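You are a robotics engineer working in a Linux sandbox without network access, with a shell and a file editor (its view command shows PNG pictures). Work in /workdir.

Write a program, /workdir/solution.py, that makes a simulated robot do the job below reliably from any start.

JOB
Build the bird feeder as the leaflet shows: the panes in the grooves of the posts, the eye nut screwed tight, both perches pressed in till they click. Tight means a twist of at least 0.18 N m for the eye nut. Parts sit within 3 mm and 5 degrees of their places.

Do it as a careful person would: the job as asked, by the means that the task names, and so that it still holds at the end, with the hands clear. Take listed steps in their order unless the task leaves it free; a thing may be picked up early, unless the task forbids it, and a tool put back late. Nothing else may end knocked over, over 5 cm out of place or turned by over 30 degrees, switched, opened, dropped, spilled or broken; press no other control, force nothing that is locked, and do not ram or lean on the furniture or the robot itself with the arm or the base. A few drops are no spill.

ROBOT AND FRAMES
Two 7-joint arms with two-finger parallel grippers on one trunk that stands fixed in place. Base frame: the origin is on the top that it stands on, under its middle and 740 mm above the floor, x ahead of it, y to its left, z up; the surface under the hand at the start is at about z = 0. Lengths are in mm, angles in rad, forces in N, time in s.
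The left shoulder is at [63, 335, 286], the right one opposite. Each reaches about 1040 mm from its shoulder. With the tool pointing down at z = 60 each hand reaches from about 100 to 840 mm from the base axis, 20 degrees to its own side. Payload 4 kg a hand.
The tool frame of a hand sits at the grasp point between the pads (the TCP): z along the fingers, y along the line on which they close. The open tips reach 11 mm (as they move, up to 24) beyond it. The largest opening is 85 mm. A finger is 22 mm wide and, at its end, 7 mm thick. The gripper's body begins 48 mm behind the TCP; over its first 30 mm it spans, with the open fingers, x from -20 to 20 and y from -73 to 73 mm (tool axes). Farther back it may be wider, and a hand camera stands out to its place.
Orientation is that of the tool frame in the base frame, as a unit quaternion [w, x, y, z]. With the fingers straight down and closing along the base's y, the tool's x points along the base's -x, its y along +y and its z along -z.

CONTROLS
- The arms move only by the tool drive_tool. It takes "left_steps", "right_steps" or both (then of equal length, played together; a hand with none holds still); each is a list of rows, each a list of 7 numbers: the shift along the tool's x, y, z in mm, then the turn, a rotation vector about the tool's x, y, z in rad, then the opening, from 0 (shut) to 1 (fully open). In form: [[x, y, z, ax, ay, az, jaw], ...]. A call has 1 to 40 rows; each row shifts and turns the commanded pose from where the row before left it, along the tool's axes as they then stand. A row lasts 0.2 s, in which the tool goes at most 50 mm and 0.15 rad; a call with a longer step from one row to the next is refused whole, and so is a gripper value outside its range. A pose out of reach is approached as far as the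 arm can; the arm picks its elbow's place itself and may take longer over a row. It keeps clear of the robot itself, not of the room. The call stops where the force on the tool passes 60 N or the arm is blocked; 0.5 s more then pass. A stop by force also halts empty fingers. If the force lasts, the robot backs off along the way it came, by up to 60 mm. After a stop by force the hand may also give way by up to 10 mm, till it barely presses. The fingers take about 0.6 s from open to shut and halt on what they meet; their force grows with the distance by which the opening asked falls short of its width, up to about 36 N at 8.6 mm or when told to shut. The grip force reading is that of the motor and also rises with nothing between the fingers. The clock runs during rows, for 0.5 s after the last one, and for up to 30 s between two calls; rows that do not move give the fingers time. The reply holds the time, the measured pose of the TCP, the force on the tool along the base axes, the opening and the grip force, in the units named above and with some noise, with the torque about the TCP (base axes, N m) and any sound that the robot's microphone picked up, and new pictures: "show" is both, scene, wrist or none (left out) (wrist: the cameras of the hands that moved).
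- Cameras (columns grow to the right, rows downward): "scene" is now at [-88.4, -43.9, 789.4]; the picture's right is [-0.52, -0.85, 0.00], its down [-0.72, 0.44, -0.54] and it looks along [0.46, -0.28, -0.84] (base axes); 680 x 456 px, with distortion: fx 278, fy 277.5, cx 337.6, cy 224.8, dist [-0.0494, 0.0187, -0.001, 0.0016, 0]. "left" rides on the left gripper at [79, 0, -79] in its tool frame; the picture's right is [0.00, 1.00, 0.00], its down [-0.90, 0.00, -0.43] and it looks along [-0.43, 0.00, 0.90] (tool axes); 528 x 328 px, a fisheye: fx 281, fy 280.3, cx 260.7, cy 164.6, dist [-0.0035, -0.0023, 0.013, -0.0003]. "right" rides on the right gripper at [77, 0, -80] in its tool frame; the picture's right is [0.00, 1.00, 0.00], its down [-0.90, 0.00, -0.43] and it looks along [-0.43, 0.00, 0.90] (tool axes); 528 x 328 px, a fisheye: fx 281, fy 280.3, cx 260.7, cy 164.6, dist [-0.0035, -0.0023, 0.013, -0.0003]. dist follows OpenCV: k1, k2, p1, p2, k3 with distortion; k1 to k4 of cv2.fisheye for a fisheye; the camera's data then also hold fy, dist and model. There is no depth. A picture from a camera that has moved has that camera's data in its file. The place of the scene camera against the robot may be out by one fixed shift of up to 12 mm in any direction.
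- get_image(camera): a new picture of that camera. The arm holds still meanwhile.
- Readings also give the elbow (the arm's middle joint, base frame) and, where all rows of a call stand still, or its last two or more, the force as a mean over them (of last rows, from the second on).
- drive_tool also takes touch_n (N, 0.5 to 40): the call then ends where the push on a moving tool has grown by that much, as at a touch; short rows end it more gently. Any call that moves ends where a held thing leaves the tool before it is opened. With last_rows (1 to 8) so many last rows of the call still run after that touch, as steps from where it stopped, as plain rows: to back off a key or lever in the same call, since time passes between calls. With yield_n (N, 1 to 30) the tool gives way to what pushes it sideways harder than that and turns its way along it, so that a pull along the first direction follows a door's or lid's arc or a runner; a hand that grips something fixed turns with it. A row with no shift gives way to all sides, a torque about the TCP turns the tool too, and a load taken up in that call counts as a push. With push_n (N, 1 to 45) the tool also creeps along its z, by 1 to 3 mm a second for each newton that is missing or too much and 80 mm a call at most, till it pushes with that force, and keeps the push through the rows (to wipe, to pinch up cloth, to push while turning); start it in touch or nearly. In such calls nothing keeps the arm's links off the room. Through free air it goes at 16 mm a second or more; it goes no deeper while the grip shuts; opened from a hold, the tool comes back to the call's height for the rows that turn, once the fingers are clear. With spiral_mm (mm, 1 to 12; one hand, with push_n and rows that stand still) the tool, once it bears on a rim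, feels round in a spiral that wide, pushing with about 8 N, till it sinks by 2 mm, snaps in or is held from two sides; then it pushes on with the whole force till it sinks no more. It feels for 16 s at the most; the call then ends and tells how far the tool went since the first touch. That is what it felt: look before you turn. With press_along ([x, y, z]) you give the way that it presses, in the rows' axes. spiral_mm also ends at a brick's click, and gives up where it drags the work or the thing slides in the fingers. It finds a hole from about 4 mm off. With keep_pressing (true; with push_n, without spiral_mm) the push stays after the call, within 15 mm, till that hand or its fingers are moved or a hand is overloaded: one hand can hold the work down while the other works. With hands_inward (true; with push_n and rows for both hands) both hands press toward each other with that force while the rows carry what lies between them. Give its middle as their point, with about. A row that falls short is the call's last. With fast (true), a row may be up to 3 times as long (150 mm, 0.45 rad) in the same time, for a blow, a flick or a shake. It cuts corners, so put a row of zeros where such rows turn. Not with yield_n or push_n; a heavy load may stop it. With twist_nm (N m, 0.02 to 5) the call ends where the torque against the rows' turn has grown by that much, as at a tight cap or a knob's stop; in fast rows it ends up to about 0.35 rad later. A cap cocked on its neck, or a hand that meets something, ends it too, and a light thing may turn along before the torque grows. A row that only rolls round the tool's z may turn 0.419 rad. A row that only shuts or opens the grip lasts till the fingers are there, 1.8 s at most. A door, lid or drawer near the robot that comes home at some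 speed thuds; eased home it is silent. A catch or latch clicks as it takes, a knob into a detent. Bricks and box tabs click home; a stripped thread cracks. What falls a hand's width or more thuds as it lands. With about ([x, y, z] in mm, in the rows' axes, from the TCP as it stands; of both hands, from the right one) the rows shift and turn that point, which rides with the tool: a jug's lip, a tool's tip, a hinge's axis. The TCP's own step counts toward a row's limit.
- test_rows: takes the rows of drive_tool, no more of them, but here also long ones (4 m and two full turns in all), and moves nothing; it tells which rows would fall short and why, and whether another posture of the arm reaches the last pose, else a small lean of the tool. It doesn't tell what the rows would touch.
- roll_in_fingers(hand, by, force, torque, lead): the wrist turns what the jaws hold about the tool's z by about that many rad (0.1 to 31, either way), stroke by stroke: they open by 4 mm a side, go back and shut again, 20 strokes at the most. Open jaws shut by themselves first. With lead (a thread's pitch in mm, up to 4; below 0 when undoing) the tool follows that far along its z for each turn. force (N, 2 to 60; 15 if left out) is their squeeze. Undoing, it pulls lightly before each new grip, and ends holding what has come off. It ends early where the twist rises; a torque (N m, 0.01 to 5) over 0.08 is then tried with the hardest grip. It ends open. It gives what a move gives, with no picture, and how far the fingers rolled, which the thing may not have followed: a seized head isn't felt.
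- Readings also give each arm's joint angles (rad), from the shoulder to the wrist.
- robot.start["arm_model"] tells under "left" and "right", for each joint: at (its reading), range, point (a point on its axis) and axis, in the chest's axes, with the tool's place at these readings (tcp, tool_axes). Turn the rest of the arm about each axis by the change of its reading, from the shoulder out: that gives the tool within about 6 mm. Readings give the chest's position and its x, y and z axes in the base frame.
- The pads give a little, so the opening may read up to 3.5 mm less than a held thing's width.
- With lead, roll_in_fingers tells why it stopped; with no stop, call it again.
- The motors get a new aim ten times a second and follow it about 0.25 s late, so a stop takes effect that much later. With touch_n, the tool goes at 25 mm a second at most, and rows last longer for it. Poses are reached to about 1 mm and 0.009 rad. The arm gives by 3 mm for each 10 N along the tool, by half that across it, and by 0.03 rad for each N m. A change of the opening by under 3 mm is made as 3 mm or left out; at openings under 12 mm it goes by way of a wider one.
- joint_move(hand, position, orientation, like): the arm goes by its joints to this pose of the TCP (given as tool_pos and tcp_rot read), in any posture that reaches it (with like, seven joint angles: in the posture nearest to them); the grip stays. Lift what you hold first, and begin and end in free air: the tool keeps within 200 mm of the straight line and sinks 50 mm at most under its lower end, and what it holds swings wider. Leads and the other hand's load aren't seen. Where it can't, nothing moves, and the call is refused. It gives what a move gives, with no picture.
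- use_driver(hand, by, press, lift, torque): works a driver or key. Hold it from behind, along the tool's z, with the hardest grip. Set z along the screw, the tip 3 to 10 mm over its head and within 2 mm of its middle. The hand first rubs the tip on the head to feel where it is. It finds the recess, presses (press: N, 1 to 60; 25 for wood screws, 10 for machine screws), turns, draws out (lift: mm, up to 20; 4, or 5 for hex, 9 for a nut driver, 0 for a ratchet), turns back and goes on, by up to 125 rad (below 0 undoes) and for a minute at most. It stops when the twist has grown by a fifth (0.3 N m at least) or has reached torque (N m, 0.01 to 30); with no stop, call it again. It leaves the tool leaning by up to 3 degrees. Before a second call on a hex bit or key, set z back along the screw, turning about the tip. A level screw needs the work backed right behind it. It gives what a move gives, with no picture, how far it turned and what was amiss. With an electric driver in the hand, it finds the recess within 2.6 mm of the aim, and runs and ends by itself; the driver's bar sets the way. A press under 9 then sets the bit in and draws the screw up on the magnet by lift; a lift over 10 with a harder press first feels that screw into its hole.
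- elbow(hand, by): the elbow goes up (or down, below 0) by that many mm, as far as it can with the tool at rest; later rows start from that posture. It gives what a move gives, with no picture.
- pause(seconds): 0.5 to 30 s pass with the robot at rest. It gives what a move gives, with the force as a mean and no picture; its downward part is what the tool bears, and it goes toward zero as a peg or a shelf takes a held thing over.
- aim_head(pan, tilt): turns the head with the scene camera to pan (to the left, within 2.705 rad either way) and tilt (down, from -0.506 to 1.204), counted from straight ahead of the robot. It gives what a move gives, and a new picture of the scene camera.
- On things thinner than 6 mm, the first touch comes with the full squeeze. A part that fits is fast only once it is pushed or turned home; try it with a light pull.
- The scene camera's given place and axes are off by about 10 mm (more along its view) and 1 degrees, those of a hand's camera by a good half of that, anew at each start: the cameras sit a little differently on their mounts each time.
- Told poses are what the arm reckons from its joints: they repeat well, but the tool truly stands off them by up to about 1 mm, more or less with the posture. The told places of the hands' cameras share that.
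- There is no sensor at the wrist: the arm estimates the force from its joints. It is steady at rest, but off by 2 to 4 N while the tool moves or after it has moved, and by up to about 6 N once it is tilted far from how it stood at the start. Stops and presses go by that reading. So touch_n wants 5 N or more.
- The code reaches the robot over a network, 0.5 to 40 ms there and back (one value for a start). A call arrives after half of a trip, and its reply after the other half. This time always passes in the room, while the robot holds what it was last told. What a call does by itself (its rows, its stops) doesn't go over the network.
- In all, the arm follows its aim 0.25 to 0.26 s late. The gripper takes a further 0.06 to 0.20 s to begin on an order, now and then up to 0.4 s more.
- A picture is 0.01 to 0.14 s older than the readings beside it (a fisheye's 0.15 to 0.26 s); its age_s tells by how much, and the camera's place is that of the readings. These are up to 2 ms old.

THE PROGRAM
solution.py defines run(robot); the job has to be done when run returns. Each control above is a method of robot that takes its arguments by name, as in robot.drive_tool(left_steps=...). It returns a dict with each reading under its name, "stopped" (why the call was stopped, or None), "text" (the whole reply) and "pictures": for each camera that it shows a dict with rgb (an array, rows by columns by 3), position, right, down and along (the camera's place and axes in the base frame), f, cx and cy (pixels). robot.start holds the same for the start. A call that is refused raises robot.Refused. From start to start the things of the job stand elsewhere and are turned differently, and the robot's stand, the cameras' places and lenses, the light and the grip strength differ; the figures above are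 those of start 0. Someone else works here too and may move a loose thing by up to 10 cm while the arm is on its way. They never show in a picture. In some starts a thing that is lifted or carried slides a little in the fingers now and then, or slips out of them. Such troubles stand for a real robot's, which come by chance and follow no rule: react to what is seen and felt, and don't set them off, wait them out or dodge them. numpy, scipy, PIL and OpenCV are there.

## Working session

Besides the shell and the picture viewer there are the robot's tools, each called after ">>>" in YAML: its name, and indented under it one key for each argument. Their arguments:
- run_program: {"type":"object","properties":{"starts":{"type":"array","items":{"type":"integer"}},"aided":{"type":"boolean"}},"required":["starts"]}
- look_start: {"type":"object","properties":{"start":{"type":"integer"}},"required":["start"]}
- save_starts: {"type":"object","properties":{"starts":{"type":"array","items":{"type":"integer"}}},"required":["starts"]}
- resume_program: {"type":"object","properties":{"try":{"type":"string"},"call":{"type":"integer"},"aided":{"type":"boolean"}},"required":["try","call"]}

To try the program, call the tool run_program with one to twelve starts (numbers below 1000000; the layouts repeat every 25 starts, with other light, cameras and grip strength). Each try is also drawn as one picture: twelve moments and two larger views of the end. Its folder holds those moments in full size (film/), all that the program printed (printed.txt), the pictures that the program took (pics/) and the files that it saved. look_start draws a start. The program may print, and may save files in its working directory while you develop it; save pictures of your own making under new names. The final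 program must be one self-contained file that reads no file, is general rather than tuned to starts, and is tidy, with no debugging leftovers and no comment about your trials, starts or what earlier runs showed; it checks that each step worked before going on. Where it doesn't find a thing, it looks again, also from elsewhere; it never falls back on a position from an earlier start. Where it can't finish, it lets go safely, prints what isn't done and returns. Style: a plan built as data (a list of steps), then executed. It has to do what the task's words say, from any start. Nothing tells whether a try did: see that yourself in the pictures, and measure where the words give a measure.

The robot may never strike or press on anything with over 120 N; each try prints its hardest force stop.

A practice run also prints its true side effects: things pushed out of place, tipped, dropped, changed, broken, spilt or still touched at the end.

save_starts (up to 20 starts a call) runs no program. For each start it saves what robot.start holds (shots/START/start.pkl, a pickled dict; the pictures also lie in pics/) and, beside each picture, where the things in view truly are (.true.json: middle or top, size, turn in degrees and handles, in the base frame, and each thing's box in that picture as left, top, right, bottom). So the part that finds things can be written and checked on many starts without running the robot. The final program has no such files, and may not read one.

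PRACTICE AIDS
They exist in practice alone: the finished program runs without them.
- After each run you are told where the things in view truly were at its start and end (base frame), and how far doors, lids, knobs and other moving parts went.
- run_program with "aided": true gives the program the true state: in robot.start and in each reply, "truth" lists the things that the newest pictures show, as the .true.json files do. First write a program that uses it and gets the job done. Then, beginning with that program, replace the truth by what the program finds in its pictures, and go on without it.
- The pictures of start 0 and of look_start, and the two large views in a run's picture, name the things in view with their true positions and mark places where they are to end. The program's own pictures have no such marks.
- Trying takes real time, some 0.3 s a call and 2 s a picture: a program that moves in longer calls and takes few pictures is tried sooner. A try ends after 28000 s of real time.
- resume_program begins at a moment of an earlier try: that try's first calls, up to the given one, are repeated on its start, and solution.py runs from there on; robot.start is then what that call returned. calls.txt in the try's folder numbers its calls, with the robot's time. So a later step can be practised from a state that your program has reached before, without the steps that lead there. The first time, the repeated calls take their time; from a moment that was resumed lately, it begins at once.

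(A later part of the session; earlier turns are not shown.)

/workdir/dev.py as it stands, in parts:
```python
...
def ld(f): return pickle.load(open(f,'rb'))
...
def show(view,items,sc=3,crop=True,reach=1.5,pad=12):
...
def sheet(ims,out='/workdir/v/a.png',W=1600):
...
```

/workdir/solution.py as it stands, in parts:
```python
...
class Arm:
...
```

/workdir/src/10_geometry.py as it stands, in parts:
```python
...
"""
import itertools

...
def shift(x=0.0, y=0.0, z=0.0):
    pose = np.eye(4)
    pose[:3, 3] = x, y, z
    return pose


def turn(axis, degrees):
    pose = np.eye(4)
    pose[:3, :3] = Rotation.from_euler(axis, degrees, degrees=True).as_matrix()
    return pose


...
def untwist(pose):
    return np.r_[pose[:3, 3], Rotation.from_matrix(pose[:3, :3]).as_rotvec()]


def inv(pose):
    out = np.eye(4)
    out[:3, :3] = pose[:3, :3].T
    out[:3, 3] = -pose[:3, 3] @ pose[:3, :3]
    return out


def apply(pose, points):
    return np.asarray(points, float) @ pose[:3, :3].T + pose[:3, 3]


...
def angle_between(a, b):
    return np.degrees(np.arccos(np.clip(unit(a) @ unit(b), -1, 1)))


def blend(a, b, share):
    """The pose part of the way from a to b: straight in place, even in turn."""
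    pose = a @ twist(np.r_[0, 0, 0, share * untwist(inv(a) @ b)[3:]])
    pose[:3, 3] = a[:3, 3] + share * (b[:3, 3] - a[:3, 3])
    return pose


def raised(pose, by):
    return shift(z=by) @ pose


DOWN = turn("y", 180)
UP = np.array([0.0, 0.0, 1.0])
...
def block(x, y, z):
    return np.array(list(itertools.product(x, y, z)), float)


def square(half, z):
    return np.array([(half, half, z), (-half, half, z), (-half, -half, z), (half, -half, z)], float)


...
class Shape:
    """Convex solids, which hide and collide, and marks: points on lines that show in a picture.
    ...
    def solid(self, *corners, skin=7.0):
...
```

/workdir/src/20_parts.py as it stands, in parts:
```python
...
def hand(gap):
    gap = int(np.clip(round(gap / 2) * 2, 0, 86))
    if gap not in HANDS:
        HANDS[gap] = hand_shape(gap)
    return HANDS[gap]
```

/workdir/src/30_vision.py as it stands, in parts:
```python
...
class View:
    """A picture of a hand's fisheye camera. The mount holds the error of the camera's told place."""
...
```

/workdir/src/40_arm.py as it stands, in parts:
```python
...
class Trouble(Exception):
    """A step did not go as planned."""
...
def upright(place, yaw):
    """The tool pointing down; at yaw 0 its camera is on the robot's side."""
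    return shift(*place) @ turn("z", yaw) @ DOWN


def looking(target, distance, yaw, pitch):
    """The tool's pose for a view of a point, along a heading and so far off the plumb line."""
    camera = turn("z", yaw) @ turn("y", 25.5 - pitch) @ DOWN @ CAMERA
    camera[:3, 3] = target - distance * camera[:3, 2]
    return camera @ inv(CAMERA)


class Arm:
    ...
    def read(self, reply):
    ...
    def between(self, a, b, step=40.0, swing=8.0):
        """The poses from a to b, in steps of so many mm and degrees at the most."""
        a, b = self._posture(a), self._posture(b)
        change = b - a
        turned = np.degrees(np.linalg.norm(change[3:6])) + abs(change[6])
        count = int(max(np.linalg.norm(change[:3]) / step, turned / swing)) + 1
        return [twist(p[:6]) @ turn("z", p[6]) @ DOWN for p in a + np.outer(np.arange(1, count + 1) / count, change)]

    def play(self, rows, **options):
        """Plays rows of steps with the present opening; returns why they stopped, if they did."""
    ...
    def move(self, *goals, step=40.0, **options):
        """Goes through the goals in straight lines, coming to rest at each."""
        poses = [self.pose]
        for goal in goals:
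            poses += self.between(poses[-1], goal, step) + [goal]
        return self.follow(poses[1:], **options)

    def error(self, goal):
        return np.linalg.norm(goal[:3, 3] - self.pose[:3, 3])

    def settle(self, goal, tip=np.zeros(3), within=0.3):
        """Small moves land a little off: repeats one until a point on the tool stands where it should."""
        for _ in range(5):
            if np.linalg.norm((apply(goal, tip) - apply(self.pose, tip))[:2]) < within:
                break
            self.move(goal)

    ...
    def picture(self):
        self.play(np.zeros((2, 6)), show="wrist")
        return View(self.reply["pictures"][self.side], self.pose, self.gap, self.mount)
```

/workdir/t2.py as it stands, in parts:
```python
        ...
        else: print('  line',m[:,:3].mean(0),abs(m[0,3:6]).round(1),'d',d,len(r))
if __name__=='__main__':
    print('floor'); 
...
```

```bash
cd /workdir && cat > src/25_kinds.py <<'E'


def spins(count, axis="z"):
    return [turn(axis, 360 * k / count) for k in range(count)]


def hold(place, yaw=0.0, lean=0.0, reach=0.0):
    """A grip: the tool's pose on a part. It leans towards its camera, and the place lies so far beyond the TCP."""
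    return shift(*place) @ turn("z", yaw) @ turn("y", -lean) @ DOWN @ shift(z=-reach)


@dataclass(eq=False)
class Kind:
    name: str
    shape: Shape
    width: float = 0.0      # between the pads
    opening: float = 0.0    # of the fingers on their way in and out
    turns: list = None      # turns that leave the part as it was
    grips: list = None      # the best first
    seats: list = None      # poses in the floor's frame
    entry: float = 0.0      # how far above its seat the part begins to engage


ROOF_AT, NUT_AT = 125.0, 193.0
FLOORS = Kind("floor", FLOOR)
CONES = Kind("seed cone", CONE, 2 * NECK_RADIUS, 34, spins(24), [hold((0, 0, 39.5), lean=45, reach=12)],
             [shift(z=DECK)], ROD_TOP - DECK)
POSTS = Kind("post", POST, 2 * POST_HALF, 34, spins(1), [hold((0, 0, 123), yaw) for yaw in (0, 90, 180, 270)],
             [spin @ shift(-SOCKET_AT, -SOCKET_AT, DECK - TENON) for spin in spins(4)], TENON)
PANES = Kind("pane", PANE, PANE_THICK, 16, spins(2), [hold((x, 0, 110)) for x in (-22, 22)],
             [spin @ shift(0, -SOCKET_AT, DECK) for spin in spins(4)], POST_LENGTH - TENON)
ROOFS = Kind("roof", ROOF, 2 * KNOB_HALF, 52, spins(4), [hold((0, 0, 72))], [shift(z=ROOF_AT)], ROD_TOP - ROOF_AT)
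NUTS = Kind("eye nut", NUT, 2 * EYE_WIRE, 38, spins(2), [hold((0, 0, 40))], [shift(z=NUT_AT)], ROD_TOP - NUT_AT)
PERCHES = Kind("perch", PERCH, 2 * PERCH_RADIUS, 22, [a @ b for a in spins(2) for b in spins(36, "x")],
               [hold((x, 0, 0), lean=lean, reach=16) for lean in (0, 15, -15, 30, -30, 45, -45)
                for x in (0, 20, -20, 40, -40)],
               [spin @ shift(NOTCH_AT, 0, NOTCH_FLOOR + PERCH_RADIUS) @ turn("z", 90) for spin in spins(2)], 12.0)

PLATE = Shape().solid(block((-70, 70), (-70, 70), (0, BOARD_TOP)), skin=20)
RACK = Shape().solid(square(16, BOARD_TOP), square(16, 26))
HOLDER = Shape().solid(block((-35, 35), (1.9, 10), (BOARD_TOP, 22))).solid(block((-35, 35), (-10, -1.9), (BOARD_TOP, 22)))
RESTS = Shape().solid(block((58, 66), (-10, 10), (BOARD_TOP, 21))).solid(block((-66, -58), (-10, 10), (BOARD_TOP, 21)))
LEAFLET = Shape().solid(block((120, 190), (-540, 20), (0, 280)), block((370,), (-540, 20), (0,)), skin=25)
E
sed -i 's/^import itertools$/import itertools\nfrom dataclasses import dataclass/' src/10_geometry.py
cat > src/50_bench.py <<'E'


# ---------------------------------------------------------------- what stands where, and ways between it

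@dataclass(eq=False)
class Part:
    kind: Kind
    pose: np.ndarray
    seat: np.ndarray = None     # its pose in the floor's frame, once it is built in


class Bench:
    def __init__(self, robot):
        self.robot = robot
        self.arm, self.helper = Arm(robot, "right"), Arm(robot, "left")
        self.floor, self.parts = None, []
        self.fixtures = [(LEAFLET, np.eye(4))]
        self.load, self.in_hand = None, None

    def loose(self, kind):
        return [part for part in self.parts if part.kind is kind and part.seat is None]

    def built(self, kind=None):
        return [part for part in self.parts if kind in (None, part.kind) and part.seat is not None]

    def place_floor(self, pose):
        self.floor.pose = pose
        for part in self.built():
            part.pose = pose @ part.seat

    def things(self, *without):
        if self.load is not None:
            self.load.pose = self.arm.pose @ self.in_hand
        return [(part.kind.shape, part.pose) for part in self.parts if part not in without] + self.fixtures

    def room(self, tool, gap, *without, laden=False, within=15.0):
        """The least distance from the hand, and from its load if asked, to anything else."""
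        others = self.things(self.load, *without) + [(hand(self.helper.gap), self.helper.pose)]
        for shape, pose in [(hand(gap), tool)] + ([(self.load.kind.shape, tool @ self.in_hand)] if laden else []):
            within = min(within, (shape.skin @ pose[2, :3]).min() + pose[2, 3])
            back = inv(pose)
            for other, where in others:
                if within > 0:
                    within = shape.gap(other, back @ where, within)
        return within

    def route(self, goal, margin=12.0):
        """The lowest clear way to a pose: up, across and down."""
        arm, laden = self.arm, self.load is not None
        gap = arm.gap if laden else max(arm.gap, arm.opening)

        def lifts(end):
            free, least = [], min(self.room(end, gap, laden=laden) - 1, margin / 2)
            for by in range(0, 330, 15):
                room = self.room(raised(end, by), gap, laden=laden)
                if by and (room < least or arm.strain(raised(end, by)) > 0.98):
                    break
                free += [by] if by % 30 == 0 else []
            return [(by, min(margin, self.room(raised(end, by), gap, laden=laden) - 1)) for by in free]

        options = sorted(itertools.product(lifts(arm.pose), lifts(goal)), key=lambda pair: pair[0][0] + pair[1][0])
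        for (up, room_up), (down, room_down) in options:
            if min(room_up, room_down) < 0.75 * margin:
                continue
            a, b = raised(arm.pose, up), raised(goal, down)
            poses = arm.between(a, b, 15.0, 6.0)
            poses = poses[::4] + poses[2::4] + poses[1::2]
            if all(arm.strain(pose) < 1.0 or arm.strain(pose) <= arm.strain(arm.pose) for pose in poses) and all(
                    self.room(pose, gap, laden=laden) >= min(room_up, room_down) for pose in poses):
                return [a] * (up > 0) + [b] * (down > 0) + [goal]
        return None

    def travel(self, goal):
        route = self.route(goal) or self.route(goal, 5.0)
        if route is None:
            raise Trouble("no clear way for the hand")
        stopped = self.arm.move(*route, step=30.0 if self.load else 45.0)
        if stopped or self.arm.error(goal) > 8:
            raise Trouble(f"the hand did not get where it was sent: {stopped}")

    def merit(self, tool, gap, part, clear):
        """How well a pose suits the arm and the hand, with the pose from which it is approached."""
        strain = max(self.arm.strain(tool), self.arm.strain(clear))
        if strain > 0.95:
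            return -np.inf
        room = min(self.room(blend(tool, clear, share), gap, part, within=10.0) for share in (0, 0.3, 0.6, 1))
        return room - 8 * max(strain - 0.6, 0) if room > 0 else -np.inf

    def best_tool(self, part, pose, grip, approach):
        """Among the turns of a part at a pose, the one that suits a grip best, and how well."""
        poses = [pose @ spin for spin in part.kind.turns if (pose @ spin @ grip)[2, 2] < -0.55]
        merits = [self.merit(each @ grip, part.kind.opening, part, approach(each @ grip))
                  - 0.02 * angle_between((each @ grip)[:3, 2], -UP) for each in poses]
        return (poses[int(np.argmax(merits))], max(merits)) if poses else (None, -np.inf)
E
cat > src/70_steps.py <<'E'


# ---------------------------------------------------------------- the steps

FLAT, RESTING, HELD = (4, 4, 0.3, 0.1, 0.1, 3), (3, 3, 0.5, 1, 1, 3), (2, 0.7, 2, 0.5, 2, 0.5)


def backed_off(tool):
    return tool @ shift(z=-45)


def refit(bench, part, views, slack, **options):
    pose, share = fit(part.kind.shape, part.pose, views, slack, bench.things(part), **options)
    note("fit", part, pose, share, views)
    if share < 0.55:
        return False
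    if part is bench.floor:
        bench.place_floor(pose)
    else:
        part.pose = pose
    return True


def view_of(bench, target, distance, yaw, pitch):
    bench.travel(looking(target, distance, yaw, pitch))
    return bench.arm.picture()


def park_helper(bench):
    bench.helper.move(upright((330, 420, 330), 180), step=45.0)


def calibrate(bench):
    """Finds where the hand's camera truly sits, from views of the floor all round."""
    views = []
    for yaw in (50, 140, 230, 320):
        views.append(view_of(bench, bench.floor.pose[:3, 3], 370, yaw, 20))
    bench.place_floor(find(bench, FLOORS, views)[0])
    for reaches in ((12, 8, 5, 3), (3, 2, 1.5)):
        if not refit(bench, bench.floor, views, (10, 10, 0.1, 0.05, 0.05, 4), reaches=reaches, mount=bench.arm.mount):
            raise Trouble("the floor is not clearly seen")


def pick(bench, part, seat):
    """Takes a part with a grip that also suits its seat; returns the turn of it that is to go there."""
    arm, kind = bench.arm, part.kind
    options = []
    for rank, grip in enumerate(kind.grips):
        here, merit_here = bench.best_tool(part, part.pose, grip, backed_off)
        if here is not None and merit_here > -np.inf:
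            there, merit_there = bench.best_tool(part, bench.floor.pose @ seat, grip,
                                                 lambda tool: raised(tool, kind.entry + 10))
            options.append((min(merit_here, merit_there) + 0.1 * (merit_here + merit_there) - 0.02 * rank,
                            grip, here, there))
    if not options or max(option[0] for option in options) == -np.inf:
        raise Trouble(f"no grip reaches the {kind.name}")
    merit, grip, part.pose, there = max(options, key=lambda option: option[0])
    note("grip", merit, grip, part.pose @ grip, there @ grip)
    arm.opening = kind.opening
    bench.travel(backed_off(part.pose @ grip))
    if not refit(bench, part, [arm.picture()], RESTING, reaches=(9, 5, 3, 2, 1.5)):
        raise Trouble(f"the {kind.name} is not where it was seen")
    tool = part.pose @ grip
    arm.move(backed_off(tool), tool, step=15.0)
    arm.settle(tool, within=0.5)
    arm.grip(0)
    if abs(arm.gap + 1 - kind.width) > 3.5:
        raise Trouble(f"the fingers missed the {kind.name}")
    bench.load, bench.in_hand = part, inv(arm.pose) @ part.pose
    refit(bench, part, [arm.picture()], HELD, pivot=arm.pose)
    bench.in_hand = inv(arm.pose) @ part.pose
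    arm.move(raised(arm.pose, 35), step=10.0)
    return inv(bench.floor.pose) @ there


def sight_in(bench, seat):
    """Brings the load just above its seat, going by pictures of both."""
    arm, part = bench.arm, bench.load

    def above():
        return raised(bench.floor.pose @ seat, part.kind.entry + 10) @ inv(bench.in_hand)

    bench.travel(above())
    for _ in range(4):
        view = arm.picture()
        bench.things()
        if not refit(bench, part, [view], HELD, pivot=arm.pose):
            raise Trouble(f"the {part.kind.name} is not in the fingers as it was")
        bench.in_hand = inv(arm.pose) @ part.pose
        if not refit(bench, bench.floor, [view], FLAT):
            raise Trouble("the floor is not where it was seen")
        off = arm.error(above())
        arm.move(above())
        if off < 2.0:
            return


def lower(bench, seat):
    arm, part = bench.arm, bench.load
    goal = bench.floor.pose @ seat @ inv(bench.in_hand)
    foot = bench.in_hand[:3, 3]
    entry = part.kind.entry
    arm.move(raised(goal, entry + 3))
    arm.settle(raised(goal, entry + 3), foot)
    note("at entry", apply(inv(bench.floor.pose @ seat) @ arm.pose, foot))
    stopped = arm.move(raised(goal, entry - 6), step=1.5, touch_n=6)
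    note("entered", stopped, apply(inv(bench.floor.pose @ seat) @ arm.pose, foot), arm.force)
    if stopped:
        arm.picture()
        arm.play(np.zeros((3, 6)), push_n=8, spiral_mm=3, press_along=list(map(float, -arm.pose[2, :3])))
        note("spiral", arm.reply["text"])
    if arm.pose[2, 3] > goal[2, 3] + 12:
        stopped = arm.move(raised(goal, 10), step=5.0, touch_n=8)
        note("slid", stopped, apply(inv(bench.floor.pose @ seat) @ arm.pose, foot), arm.force)
    stopped = arm.move(raised(goal, -10), step=1.5, touch_n=6)
    note("seated", stopped, apply(inv(bench.floor.pose @ seat) @ arm.pose, foot), arm.force)


def let_go(bench, seat):
    arm, part = bench.arm, bench.load
    arm.grip(part.kind.opening)
    bench.load, part.seat, part.pose = None, seat, bench.floor.pose @ seat
    arm.move(raised(arm.pose, 30) if part.kind is not CONES else backed_off(arm.pose), step=15.0)
    refit(bench, part, [arm.picture()], (2, 2, 4, 1, 1, 3))
    part.seat = inv(bench.floor.pose) @ part.pose
    note("built", part.kind.name, part.seat)


def build_in(bench, kind, number):
    part = min(bench.loose(kind), key=lambda part: np.linalg.norm(part.pose[:2, 3] - bench.floor.pose[:2, 3]))
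    seat = pick(bench, part, kind.seats[number])
    sight_in(bench, seat)
    lower(bench, seat)
    let_go(bench, seat)
E
cat > devtail.py <<'E'


# ---- DEV
import pickle, time as _time
KINDS = {"bird feeder floor": FLOORS, "seed cone": CONES, "grooved post": POSTS, "feeder pane": PANES, "feeder roof": ROOFS, "eye nut": NUTS, "round perch": PERCHES}
DEV = dict(n=0, calls=0, truth=None)
np.set_printoptions(precision=2, suppress=True, linewidth=200)
def ps(T): return '%s %s' % (T[:3, 3].round(2), Rotation.from_matrix(T[:3, :3]).as_euler('xyz', degrees=True).round(1))
def tpose(t):
    k = KINDS[t["name"]]; x, y, z = t["centre"]
    if k is FLOORS: return shift(x, y, 0) @ turn("z", t["yaw"] - 90)
    if k is PERCHES: return shift(x, y, z) @ turn("z", t["yaw"])
    if k is PANES: return shift(x, y, z) @ turn("z", t["yaw"]) @ turn("x", t["tilt"]) @ shift(z=-50)
    return shift(x, y, t["foot_top_z"][0] - (0.5 if k is POSTS else 0)) @ turn("z", t["yaw"])
def note(what, *a):
    if what == "fit":
        part, pose, share, views = a
        d = untwist(inv(part.pose) @ pose)
        print('   fit %s v%s share %.2f moved %s %s -> %s' % (part.kind.name, [v.n for v in views], share, d[:3], np.degrees(d[3:]), ps(pose)))
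        return
    print('  ', what, *[ps(x) if getattr(x, 'shape', 0) == (4, 4) else x for x in a])
class Spy:
    def __init__(s, r): s._r = r; s.start = r.start
    def __getattr__(s, k):
        f = getattr(s._r, k)
        if not callable(f) or k == 'Refused': return f
        def g(**kw):
            o = f(**kw); DEV['calls'] += 1; DEV['t'] = o.get('t', DEV.get('t'))
            if o.get('truth'): DEV['truth'] = o['truth']
            x = [l for l in o['text'].split('\n') if any(w in l.lower() for w in ('sound', 'heard', 'click', 'thud', 'stop', 'short'))]
            if x: print('      [%d t%.0f]' % (DEV['calls'], DEV['t']), ' | '.join(x))
            return o
        return g
_picture = Arm.picture
def _pic(self):
    v = _picture(self); v.n = DEV['n']; DEV['n'] += 1
    b = DEV.get('bench')
    pickle.dump(dict(pic=self.reply['pictures'][self.side], tool=v.tool, gap=v.gap, mount=self.mount.copy(), truth=self.reply.get('truth'), call=DEV['calls'], side=self.side, state=state(b) if b and b.floor else None), open('v%03d.pkl' % v.n, 'wb'))
    return v
Arm.picture = _pic
ALL = [FLOORS, CONES, POSTS, PANES, ROOFS, NUTS, PERCHES]
FIX = [LEAFLET, PLATE, RACK, HOLDER, RESTS]
def state(b):
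    b.things()
    return dict(parts=[(ALL.index(p.kind), p.pose.copy(), None if p.seat is None else p.seat.copy()) for p in b.parts], fix=[(FIX.index(s), p) for s, p in b.fixtures],
                load=b.parts.index(b.load) if b.load else None, in_hand=b.in_hand, mounts=(b.arm.mount.copy(), b.helper.mount.copy()), opening=b.arm.opening, calls=DEV['calls'], n=DEV['n'])
def restore(b, s):
    b.parts = [Part(ALL[k], p, q) for k, p, q in s['parts']]; b.floor = [p for p in b.parts if p.kind is FLOORS][0]
    b.fixtures = [(FIX[k], p) for k, p in s['fix']]; b.load = None if s['load'] is None else b.parts[s['load']]; b.in_hand = s['in_hand']
    b.arm.mount[:], b.helper.mount[:] = s['mounts']; b.arm.opening = s['opening']; DEV['calls'] = s['calls']; DEV['n'] = s['n']
def find(bench, kind, views):
    return [tpose(t) for t in DEV['truth'] if KINDS.get(t['name']) is kind]
def survey(bench):
    for t in bench.robot.start['truth']:
        k = KINDS.get(t['name'])
        if k is None: continue
        p = Part(k, tpose(t)); bench.parts.append(p)
        foot = shift(*p.pose[:2, 3]) @ turn('z', t['yaw'])
        if k is FLOORS: bench.floor = p
        else: bench.fixtures += [(PLATE, foot)] * (k in (CONES, NUTS, PERCHES))
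        if k in (POSTS, PANES, PERCHES): bench.fixtures.append(({POSTS: RACK, PANES: HOLDER, PERCHES: RESTS}[k], foot))
def run(robot):
    robot = Spy(robot); bench = DEV['bench'] = Bench(robot)
    first = 0
    if STATE is not None: first, s = pickle.loads(STATE); restore(bench, s)
    for i, (f, *a) in list(enumerate(PLAN))[first:LAST]:
        print('STEP', i, f.__name__, *[getattr(x, 'name', x) for x in a], 'after call', DEV['calls'], 't', DEV.get('t'), 'cpu %.0f' % _time.process_time())
        if bench.floor: pickle.dump((i, state(bench)), open('s%02d.pkl' % i, 'wb'))
        try: f(bench, *a)
        except Trouble as e:
            print('TROUBLE', e); bench.arm.picture(); break
    else: pickle.dump((i + 1, state(bench)), open('s%02d.pkl' % (i + 1), 'wb')); print('END after call', DEV['calls'])
PLAN = [(park_helper,), (survey,), (calibrate,), (build_in, CONES, 0)] + [(build_in, POSTS, k) for k in range(4)] + [(build_in, PANES, k) for k in range(4)] + [(build_in, ROOFS, 0)]
E
cat > build.py <<'E'
import sys,glob,pickle
# usage: build.py [last [statefile [extra.py]]]
s=''.join(open(f).read() for f in sorted(glob.glob('/workdir/src/[1-8]*.py')))
a=sys.argv[1:]
if a[:1]!=['final']:
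    s+=open('/workdir/devtail.py').read()
    s+='LAST = %s\n'%(a[0] if a else None)
    st=None
    if len(a)>1 and a[1]!='-':
        st=open(a[1],'rb').read(); print('resume at call',pickle.loads(st)[1]['calls'])
    s+='STATE = %r\n'%st
    if len(a)>2: s+=open(a[2]).read()
open('/workdir/solution.py','w').write(s)
E
python3 build.py 6 && python3 -c "import solution"
```

```text
(no output)
```

>>> run_program:
  starts: [0]
  aided: true

```text
start 0: the program ran to its end; ended at 152 s after 86 calls; force stops 0; side effects: none; picture: runs/008_start0/film.png
truly, at the start (base frame, mm): bird feeder floor middle [519.0, -181.0, 101.0], turned 84.0 degrees; seed cone middle [637.0, -11.0, 28.0], turned 89.0 degrees; grooved post middle [640.0, -581.0, 76.0], turned 95.0 degrees; feeder pane middle [423.0, -441.0, 58.0], turned 95.0 degrees; grooved post middle [633.0, -516.0, 76.0], turned 95.0 degrees; feeder pane middle [434.0, -565.0, 58.0], turned 95.0 degrees; grooved post middle [627.0, -451.0, 76.0], turned -175.0 degrees; feeder pane middle [522.0, -432.0, 58.0], turned 95.0 degrees; grooved post middle [621.0, -387.0, 76.0], turned 5.0 degrees; feeder pane middle [534.0, -555.0, 58.0], turned 95.0 degrees; feeder roof middle [474.0, 121.0, 42.0], turned 89.0 degrees; eye nut middle [502.0, -20.0, 27.0], turned 89.0 degrees; round perch middle [605.0, 124.0, 21.0], turned 89.0 degrees; round perch middle [655.0, 123.0, 21.0], turned 89.0 degrees; cream parts board middle [533.0, 80.0, 11.0], turned 89.0 degrees; cream parts board middle [526.0, -494.0, 13.0], turned 95.0 degrees
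truly, at the end (base frame, mm): bird feeder floor middle [521.0, -183.0, 101.0], turned 84.0 degrees; seed cone middle [521.0, -183.0, 38.0], turned -25.0 degrees; grooved post middle [640.0, -581.0, 76.0], turned 95.0 degrees; feeder pane middle [423.0, -441.0, 58.0], turned 95.0 degrees; grooved post middle [633.0, -516.0, 76.0], turned 95.0 degrees; feeder pane middle [434.0, -565.0, 58.0], turned 95.0 degrees; grooved post middle [562.0, -233.0, 68.0], turned 84.0 degrees; feeder pane middle [522.0, -432.0, 58.0], turned 95.0 degrees; grooved post middle [471.0, -224.0, 68.0], turned -6.0 degrees; feeder pane middle [534.0, -555.0, 58.0], turned 95.0 degrees; feeder roof middle [474.0, 121.0, 42.0], turned 89.0 degrees; eye nut middle [502.0, -20.0, 27.0], turned 89.0 degrees; round perch middle [605.0, 124.0, 21.0], turned 89.0 degrees; round perch middle [655.0, 123.0, 21.0], turned 89.0 degrees; cream parts board middle [526.0, -494.0, 13.0], turned 95.0 degrees; leaflet middle [250.0, -220.0, 133.0], turned 90.0 degrees
 4.5]
   fit post v[12] share 0.94 moved [ 0.72 -0.42  0.5 ] [-0.17 -0.15 -0.08] -> [ 468.05 -222.85   29.02] [-0.1  0.1 -5.6]
   fit floor v[12] share 1.00 moved [ 1.66 -2.39 -0.05] [ 0.04 -0.04 -0.04] -> [ 520.21 -183.58    0.11] [ 0.  -0.  -5.9]
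   fit post v[13] share 0.94 moved [ 0.01 -0.3   0.04] [-0.15  0.14 -0.01] -> [ 470.39 -225.55   28.06] [-0.3 -0.2 -6.2]
   fit floor v[13] share 0.99 moved [ 0.32 -0.09  0.17] [0.03 0.01 0.07] -> [ 520.52 -183.7     0.29] [ 0.1 -0.  -5.8]
   at entry [ 0.33  0.01 14.94]
   entered None [ 0.28 -0.07  5.63] [ 0.7 -2.1  2.2]
      [58 t115] stopped in row 10 (right hand): the force on the tool changed by as much as was asked; the commanded pose now lies on the row's line, as far along as the tool got
   seated stopped in row 10 (right hand): the force on the tool changed by as much as was asked; the commanded pose now lies on the row's line, as far along as the tool got [ 0.58 -0.34 -3.97] [ 0.  -1.8  2.6]
   fit post v[14] share 0.95 moved [ 0.38 -0.15 -3.95] [-0.13 -0.57 -0.32] -> [ 470.45 -224.99    2.28] [-0.1 -0.6 -6.1]
   built post [-45.62 -46.15   2.05] [-0.1 -0.6 -0.3]
STEP 5 build_in post 1 after call 61 t 118.6 cpu 3
   grip 11.696667327042958 [  0.   0. 123.] [180.   0. 180.] [ 627.  -451.   132.5] [180.   0.   5.] [ 561.57 -234.25  129.26] [-180.     0.1  -95.8]
   fit post v[15] share 1.00 moved [ 0.48  1.09 -0.11] [-0.02  0.62  0.77] -> [ 626.61 -452.12    9.39] [  -0.     0.6 -174.2]
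   fit post v[16] share 1.00 moved [-0.13 -0.12  0.15] [ 0.03  0.18 -0.05] -> [ 626.63 -451.99    9.54] [   0.     0.8 -174.3]
   fit post v[17] share 0.75 moved [-0.13 -0.7   0.39] [-0.32 -0.16  0.21] -> [ 563.64 -234.55   27.43] [-0.4  0.  83.9]
   fit floor v[17] share 1.00 moved [0.08 0.49 0.02] [-0.1   0.01 -0.05] -> [ 520.65 -183.22    0.3 ] [-0.  -0.  -5.9]
   at entry [-0.36  0.41 14.78]
   entered None [ 0.3  -0.57  5.48] [ 2.7 -0.9 -0.3]
      [83 t148] stopped in row 11 (right hand): the force on the tool changed by as much as was asked; the commanded pose now lies on the row's line, as far along as the tool got
   seated stopped in row 11 (right hand): the force on the tool changed by as much as was asked; the commanded pose now lies on the row's line, as far along as the tool got [ 0.41  0.08 -4.12] [ 2.2 -1.   0.7]
   fit post v[18] share 0.70 moved [ 1.32  0.65 -2.77] [ 0.16 -0.49  0.  ] -> [ 561.19 -232.3     3.58] [ 0.1 -0.4 84.1]
   built post [ 45.35 -44.68   3.23] [ 0.2 -0.5 90. ]
END after call 86
```

```bash
cd /workdir && head -40 runs/008_start0/printed.txt | cut -c1-220; cat > vv.py <<'E'
from dev import *
ALL = [FLOORS, CONES, POSTS, PANES, ROOFS, NUTS, PERCHES]
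FIX = [LEAFLET, PLATE, RACK, HOLDER, RESTS]
def lv(run,n):
    f=glob.glob('/workdir/runs/%03d_*/v%03d.pkl'%(run,n))[0] if isinstance(run,int) else glob.glob('/workdir/runs/%s/v%03d.pkl'%(run,n))[0]
    d=ld(f); v=View(d['pic'],d['tool'],d['gap'],d['mount']); v.d=d; s=d['state']
    v.items=[(ALL[k].shape,p) for k,p,q in s['parts']] if s else []; v.fix=[(FIX[k],p) for k,p in s['fix']] if s else []
    v.load=s and s['load']; v.n=n
    return v
def raw(v,sc=1,label=True):
    im=cv2.resize(v.rgb[:,:,::-1].clip(0,255).astype(np.uint8),None,fx=sc,fy=sc,interpolation=cv2.INTER_CUBIC)
    if label: cv2.putText(im,str(v.n),(4,14),0,0.5,(0,255,255),1)
    return im
if __name__=='__main__':
    run=sys.argv[1]; run=int(run) if run.isdigit() else run; sc=float(sys.argv[2]); ims=[]
    for a in sys.argv[3:]:
        v=lv(run,int(a.rstrip('o')))
        ims.append(show(v,v.items+v.fix,sc,crop=False) if a.endswith('o') else raw(v,sc))
    sheet(ims)
E
python3 vv.py 8 1 4 5 6 7 9 11 13 14 17
```

```text
STEP 0 park_helper after call 0 t None cpu 0
STEP 1 survey after call 1 t 5.3 cpu 0
STEP 2 calibrate after call 1 t 5.3 cpu 0
   fit floor v[0, 1, 2, 3] share 0.99 moved [-0.89 -0.78 -0.  ] [-0.01  0.03  0.22] -> [ 518.03 -181.68   -0.  ] [-0.   0.  -5.8]
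   fit floor v[0, 1, 2, 3] share 0.99 moved [-0.04  0.   -0.  ] [ 0.   -0.   -0.07] -> [ 517.99 -181.68   -0.01] [-0.   0.  -5.9]
STEP 3 build_in seed cone 0 after call 9 t 21.8 cpu 1
   grip 10.920038996957063 [-8.49  0.   47.99] [180.  45. 180.] [636.85 -19.48  55.99] [180.  45. -91.] [ 511.14 -176.71   65.98] [-180.    45.   144.2]
   fit seed cone v[4] share 0.75 moved [-1.94  0.29  0.18] [-0.06 -0.95 -0.01] -> [636.67 -12.94   8.18] [-0.1 -1.  89. ]
   fit seed cone v[5] share 0.73 moved [-1.72 -0.25  1.2 ] [ 0.03 -1.01 -0.02] -> [636.89 -14.68   9.35] [-0. -2. 89.]
   fit seed cone v[6] share 0.83 moved [-0.38 -0.44  0.24] [-0.32 -0.79 -0.01] -> [ 516.5  -181.78  211.95] [ -0.6  -0.6 -36.1]
   fit floor v[6] share 1.00 moved [0.15 0.6  0.03] [0.01 0.01 0.04] -> [ 518.2  -181.1     0.03] [ 0.   0.  -5.8]
   fit seed cone v[7] share 0.78 moved [0.44 0.25 0.23] [-0.15 -0.56  0.02] -> [ 519.14 -180.8   211.43] [ -0.3  -0.7 -35.6]
   fit floor v[7] share 0.99 moved [0.59 0.12 0.13] [-0.02 -0.01 -0.03] -> [ 518.8  -181.03    0.16] [-0.   0.  -5.8]
   at entry [  0.2    0.7  186.43]
      [30 t60] stopped in row 5 (right hand): the force on the tool changed by as much as was asked; the commanded pose now lies on the row's line, as far along as the tool got
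   entered stopped in row 5 (right hand): the force on the tool changed by as much as was asked; the commanded pose now lies on the row's line, as far along as the tool got [ -0.04   0.12 184.91] [ 1.7 -1.4  0.5]
   spiral t: 73.1
left_tool_pos: [329.6, 419.8, 330.0]
left_tcp_rot: [0.002, 1.0, 0.001, 0.001]
left_wrist_force: [-0.2, -1.6, 0.6]
left_mean force: [-0.17, -1.67, 0.59]
left_moment: [0.32, 0.02, 0.0]
left_finger_gap: 85.3
left_grip_force: 0.0
left_joint angles: [0.094, -0.072, 0.393, 1.85, 0.024, 1.356, 0.291]
left_elbow: [33.1, 337.9, 705.9]
right_tool_pos: [510.9, -176.4, 169.3]
right_tcp_rot: [0.346, 0.288, 0.886, -0.109]
right_wrist_force: [-1.2, -2.4, 0.7]
right_mean force: [1.01, -2.02, 3.52]
right_moment: [0.4, -0.28, 0.06]
right_finger_gap: 17.7
right_grip_force: 35.7
right_joint angles: [0.585, 0.536, -0.258, 1.988, 1.192, 0.956, 0.813]
right_elbow: [241.1, -217.0, 647.8]
right joints allow a turn about the tool's z of: [5.934, -2.269]
the right tool went since the first touch: [-4.3, 1.6, -80.3]
chest position: [-0.2, -0.0, 285.7]
chest axes: [[1.0, 0.0, 0.0], [0.0, 1.0, 0.0], [0.0, 0.0, 1.0]]
head pan, tilt: [-0.55, 1.004]
```

View /workdir/v/a.png

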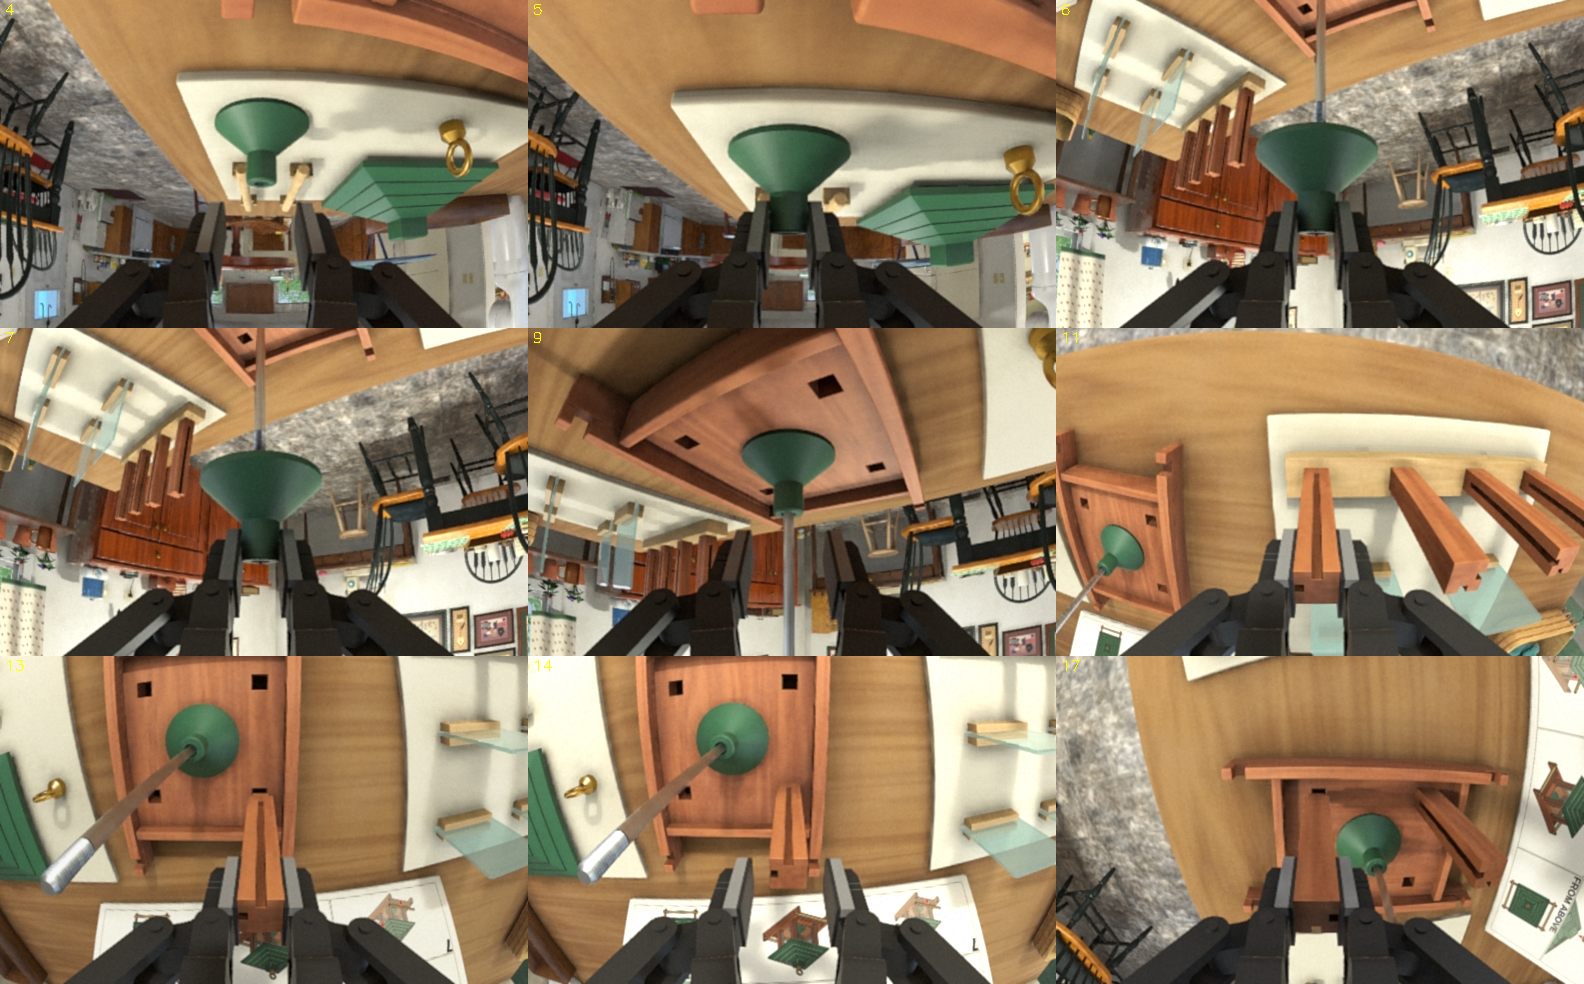

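```bash
cd /workdir && cat > t4.py <<'E'
from vv import *
ims=[]
for n,box in ((5,(180,110,345,245)),(9,(180,90,345,220)),(13,(215,115,310,290)),(17,(190,115,400,260))):
    v=lv(8,n); x0,y0,x1,y1=box
    ims.append(raw(v,4,False)[y0*4:y1*4,x0*4:x1*4])
for n,box in ((5,(180,110,345,245)),(9,(180,90,345,220))):
    v=lv(8,n); x0,y0,x1,y1=box
    ims.append(show(v,[i for i in v.items if i[0] is CONE],4,crop=False)[y0*4:y1*4,x0*4:x1*4])
sheet(ims)
E
python3 t4.py
```

```text
(no output)
```

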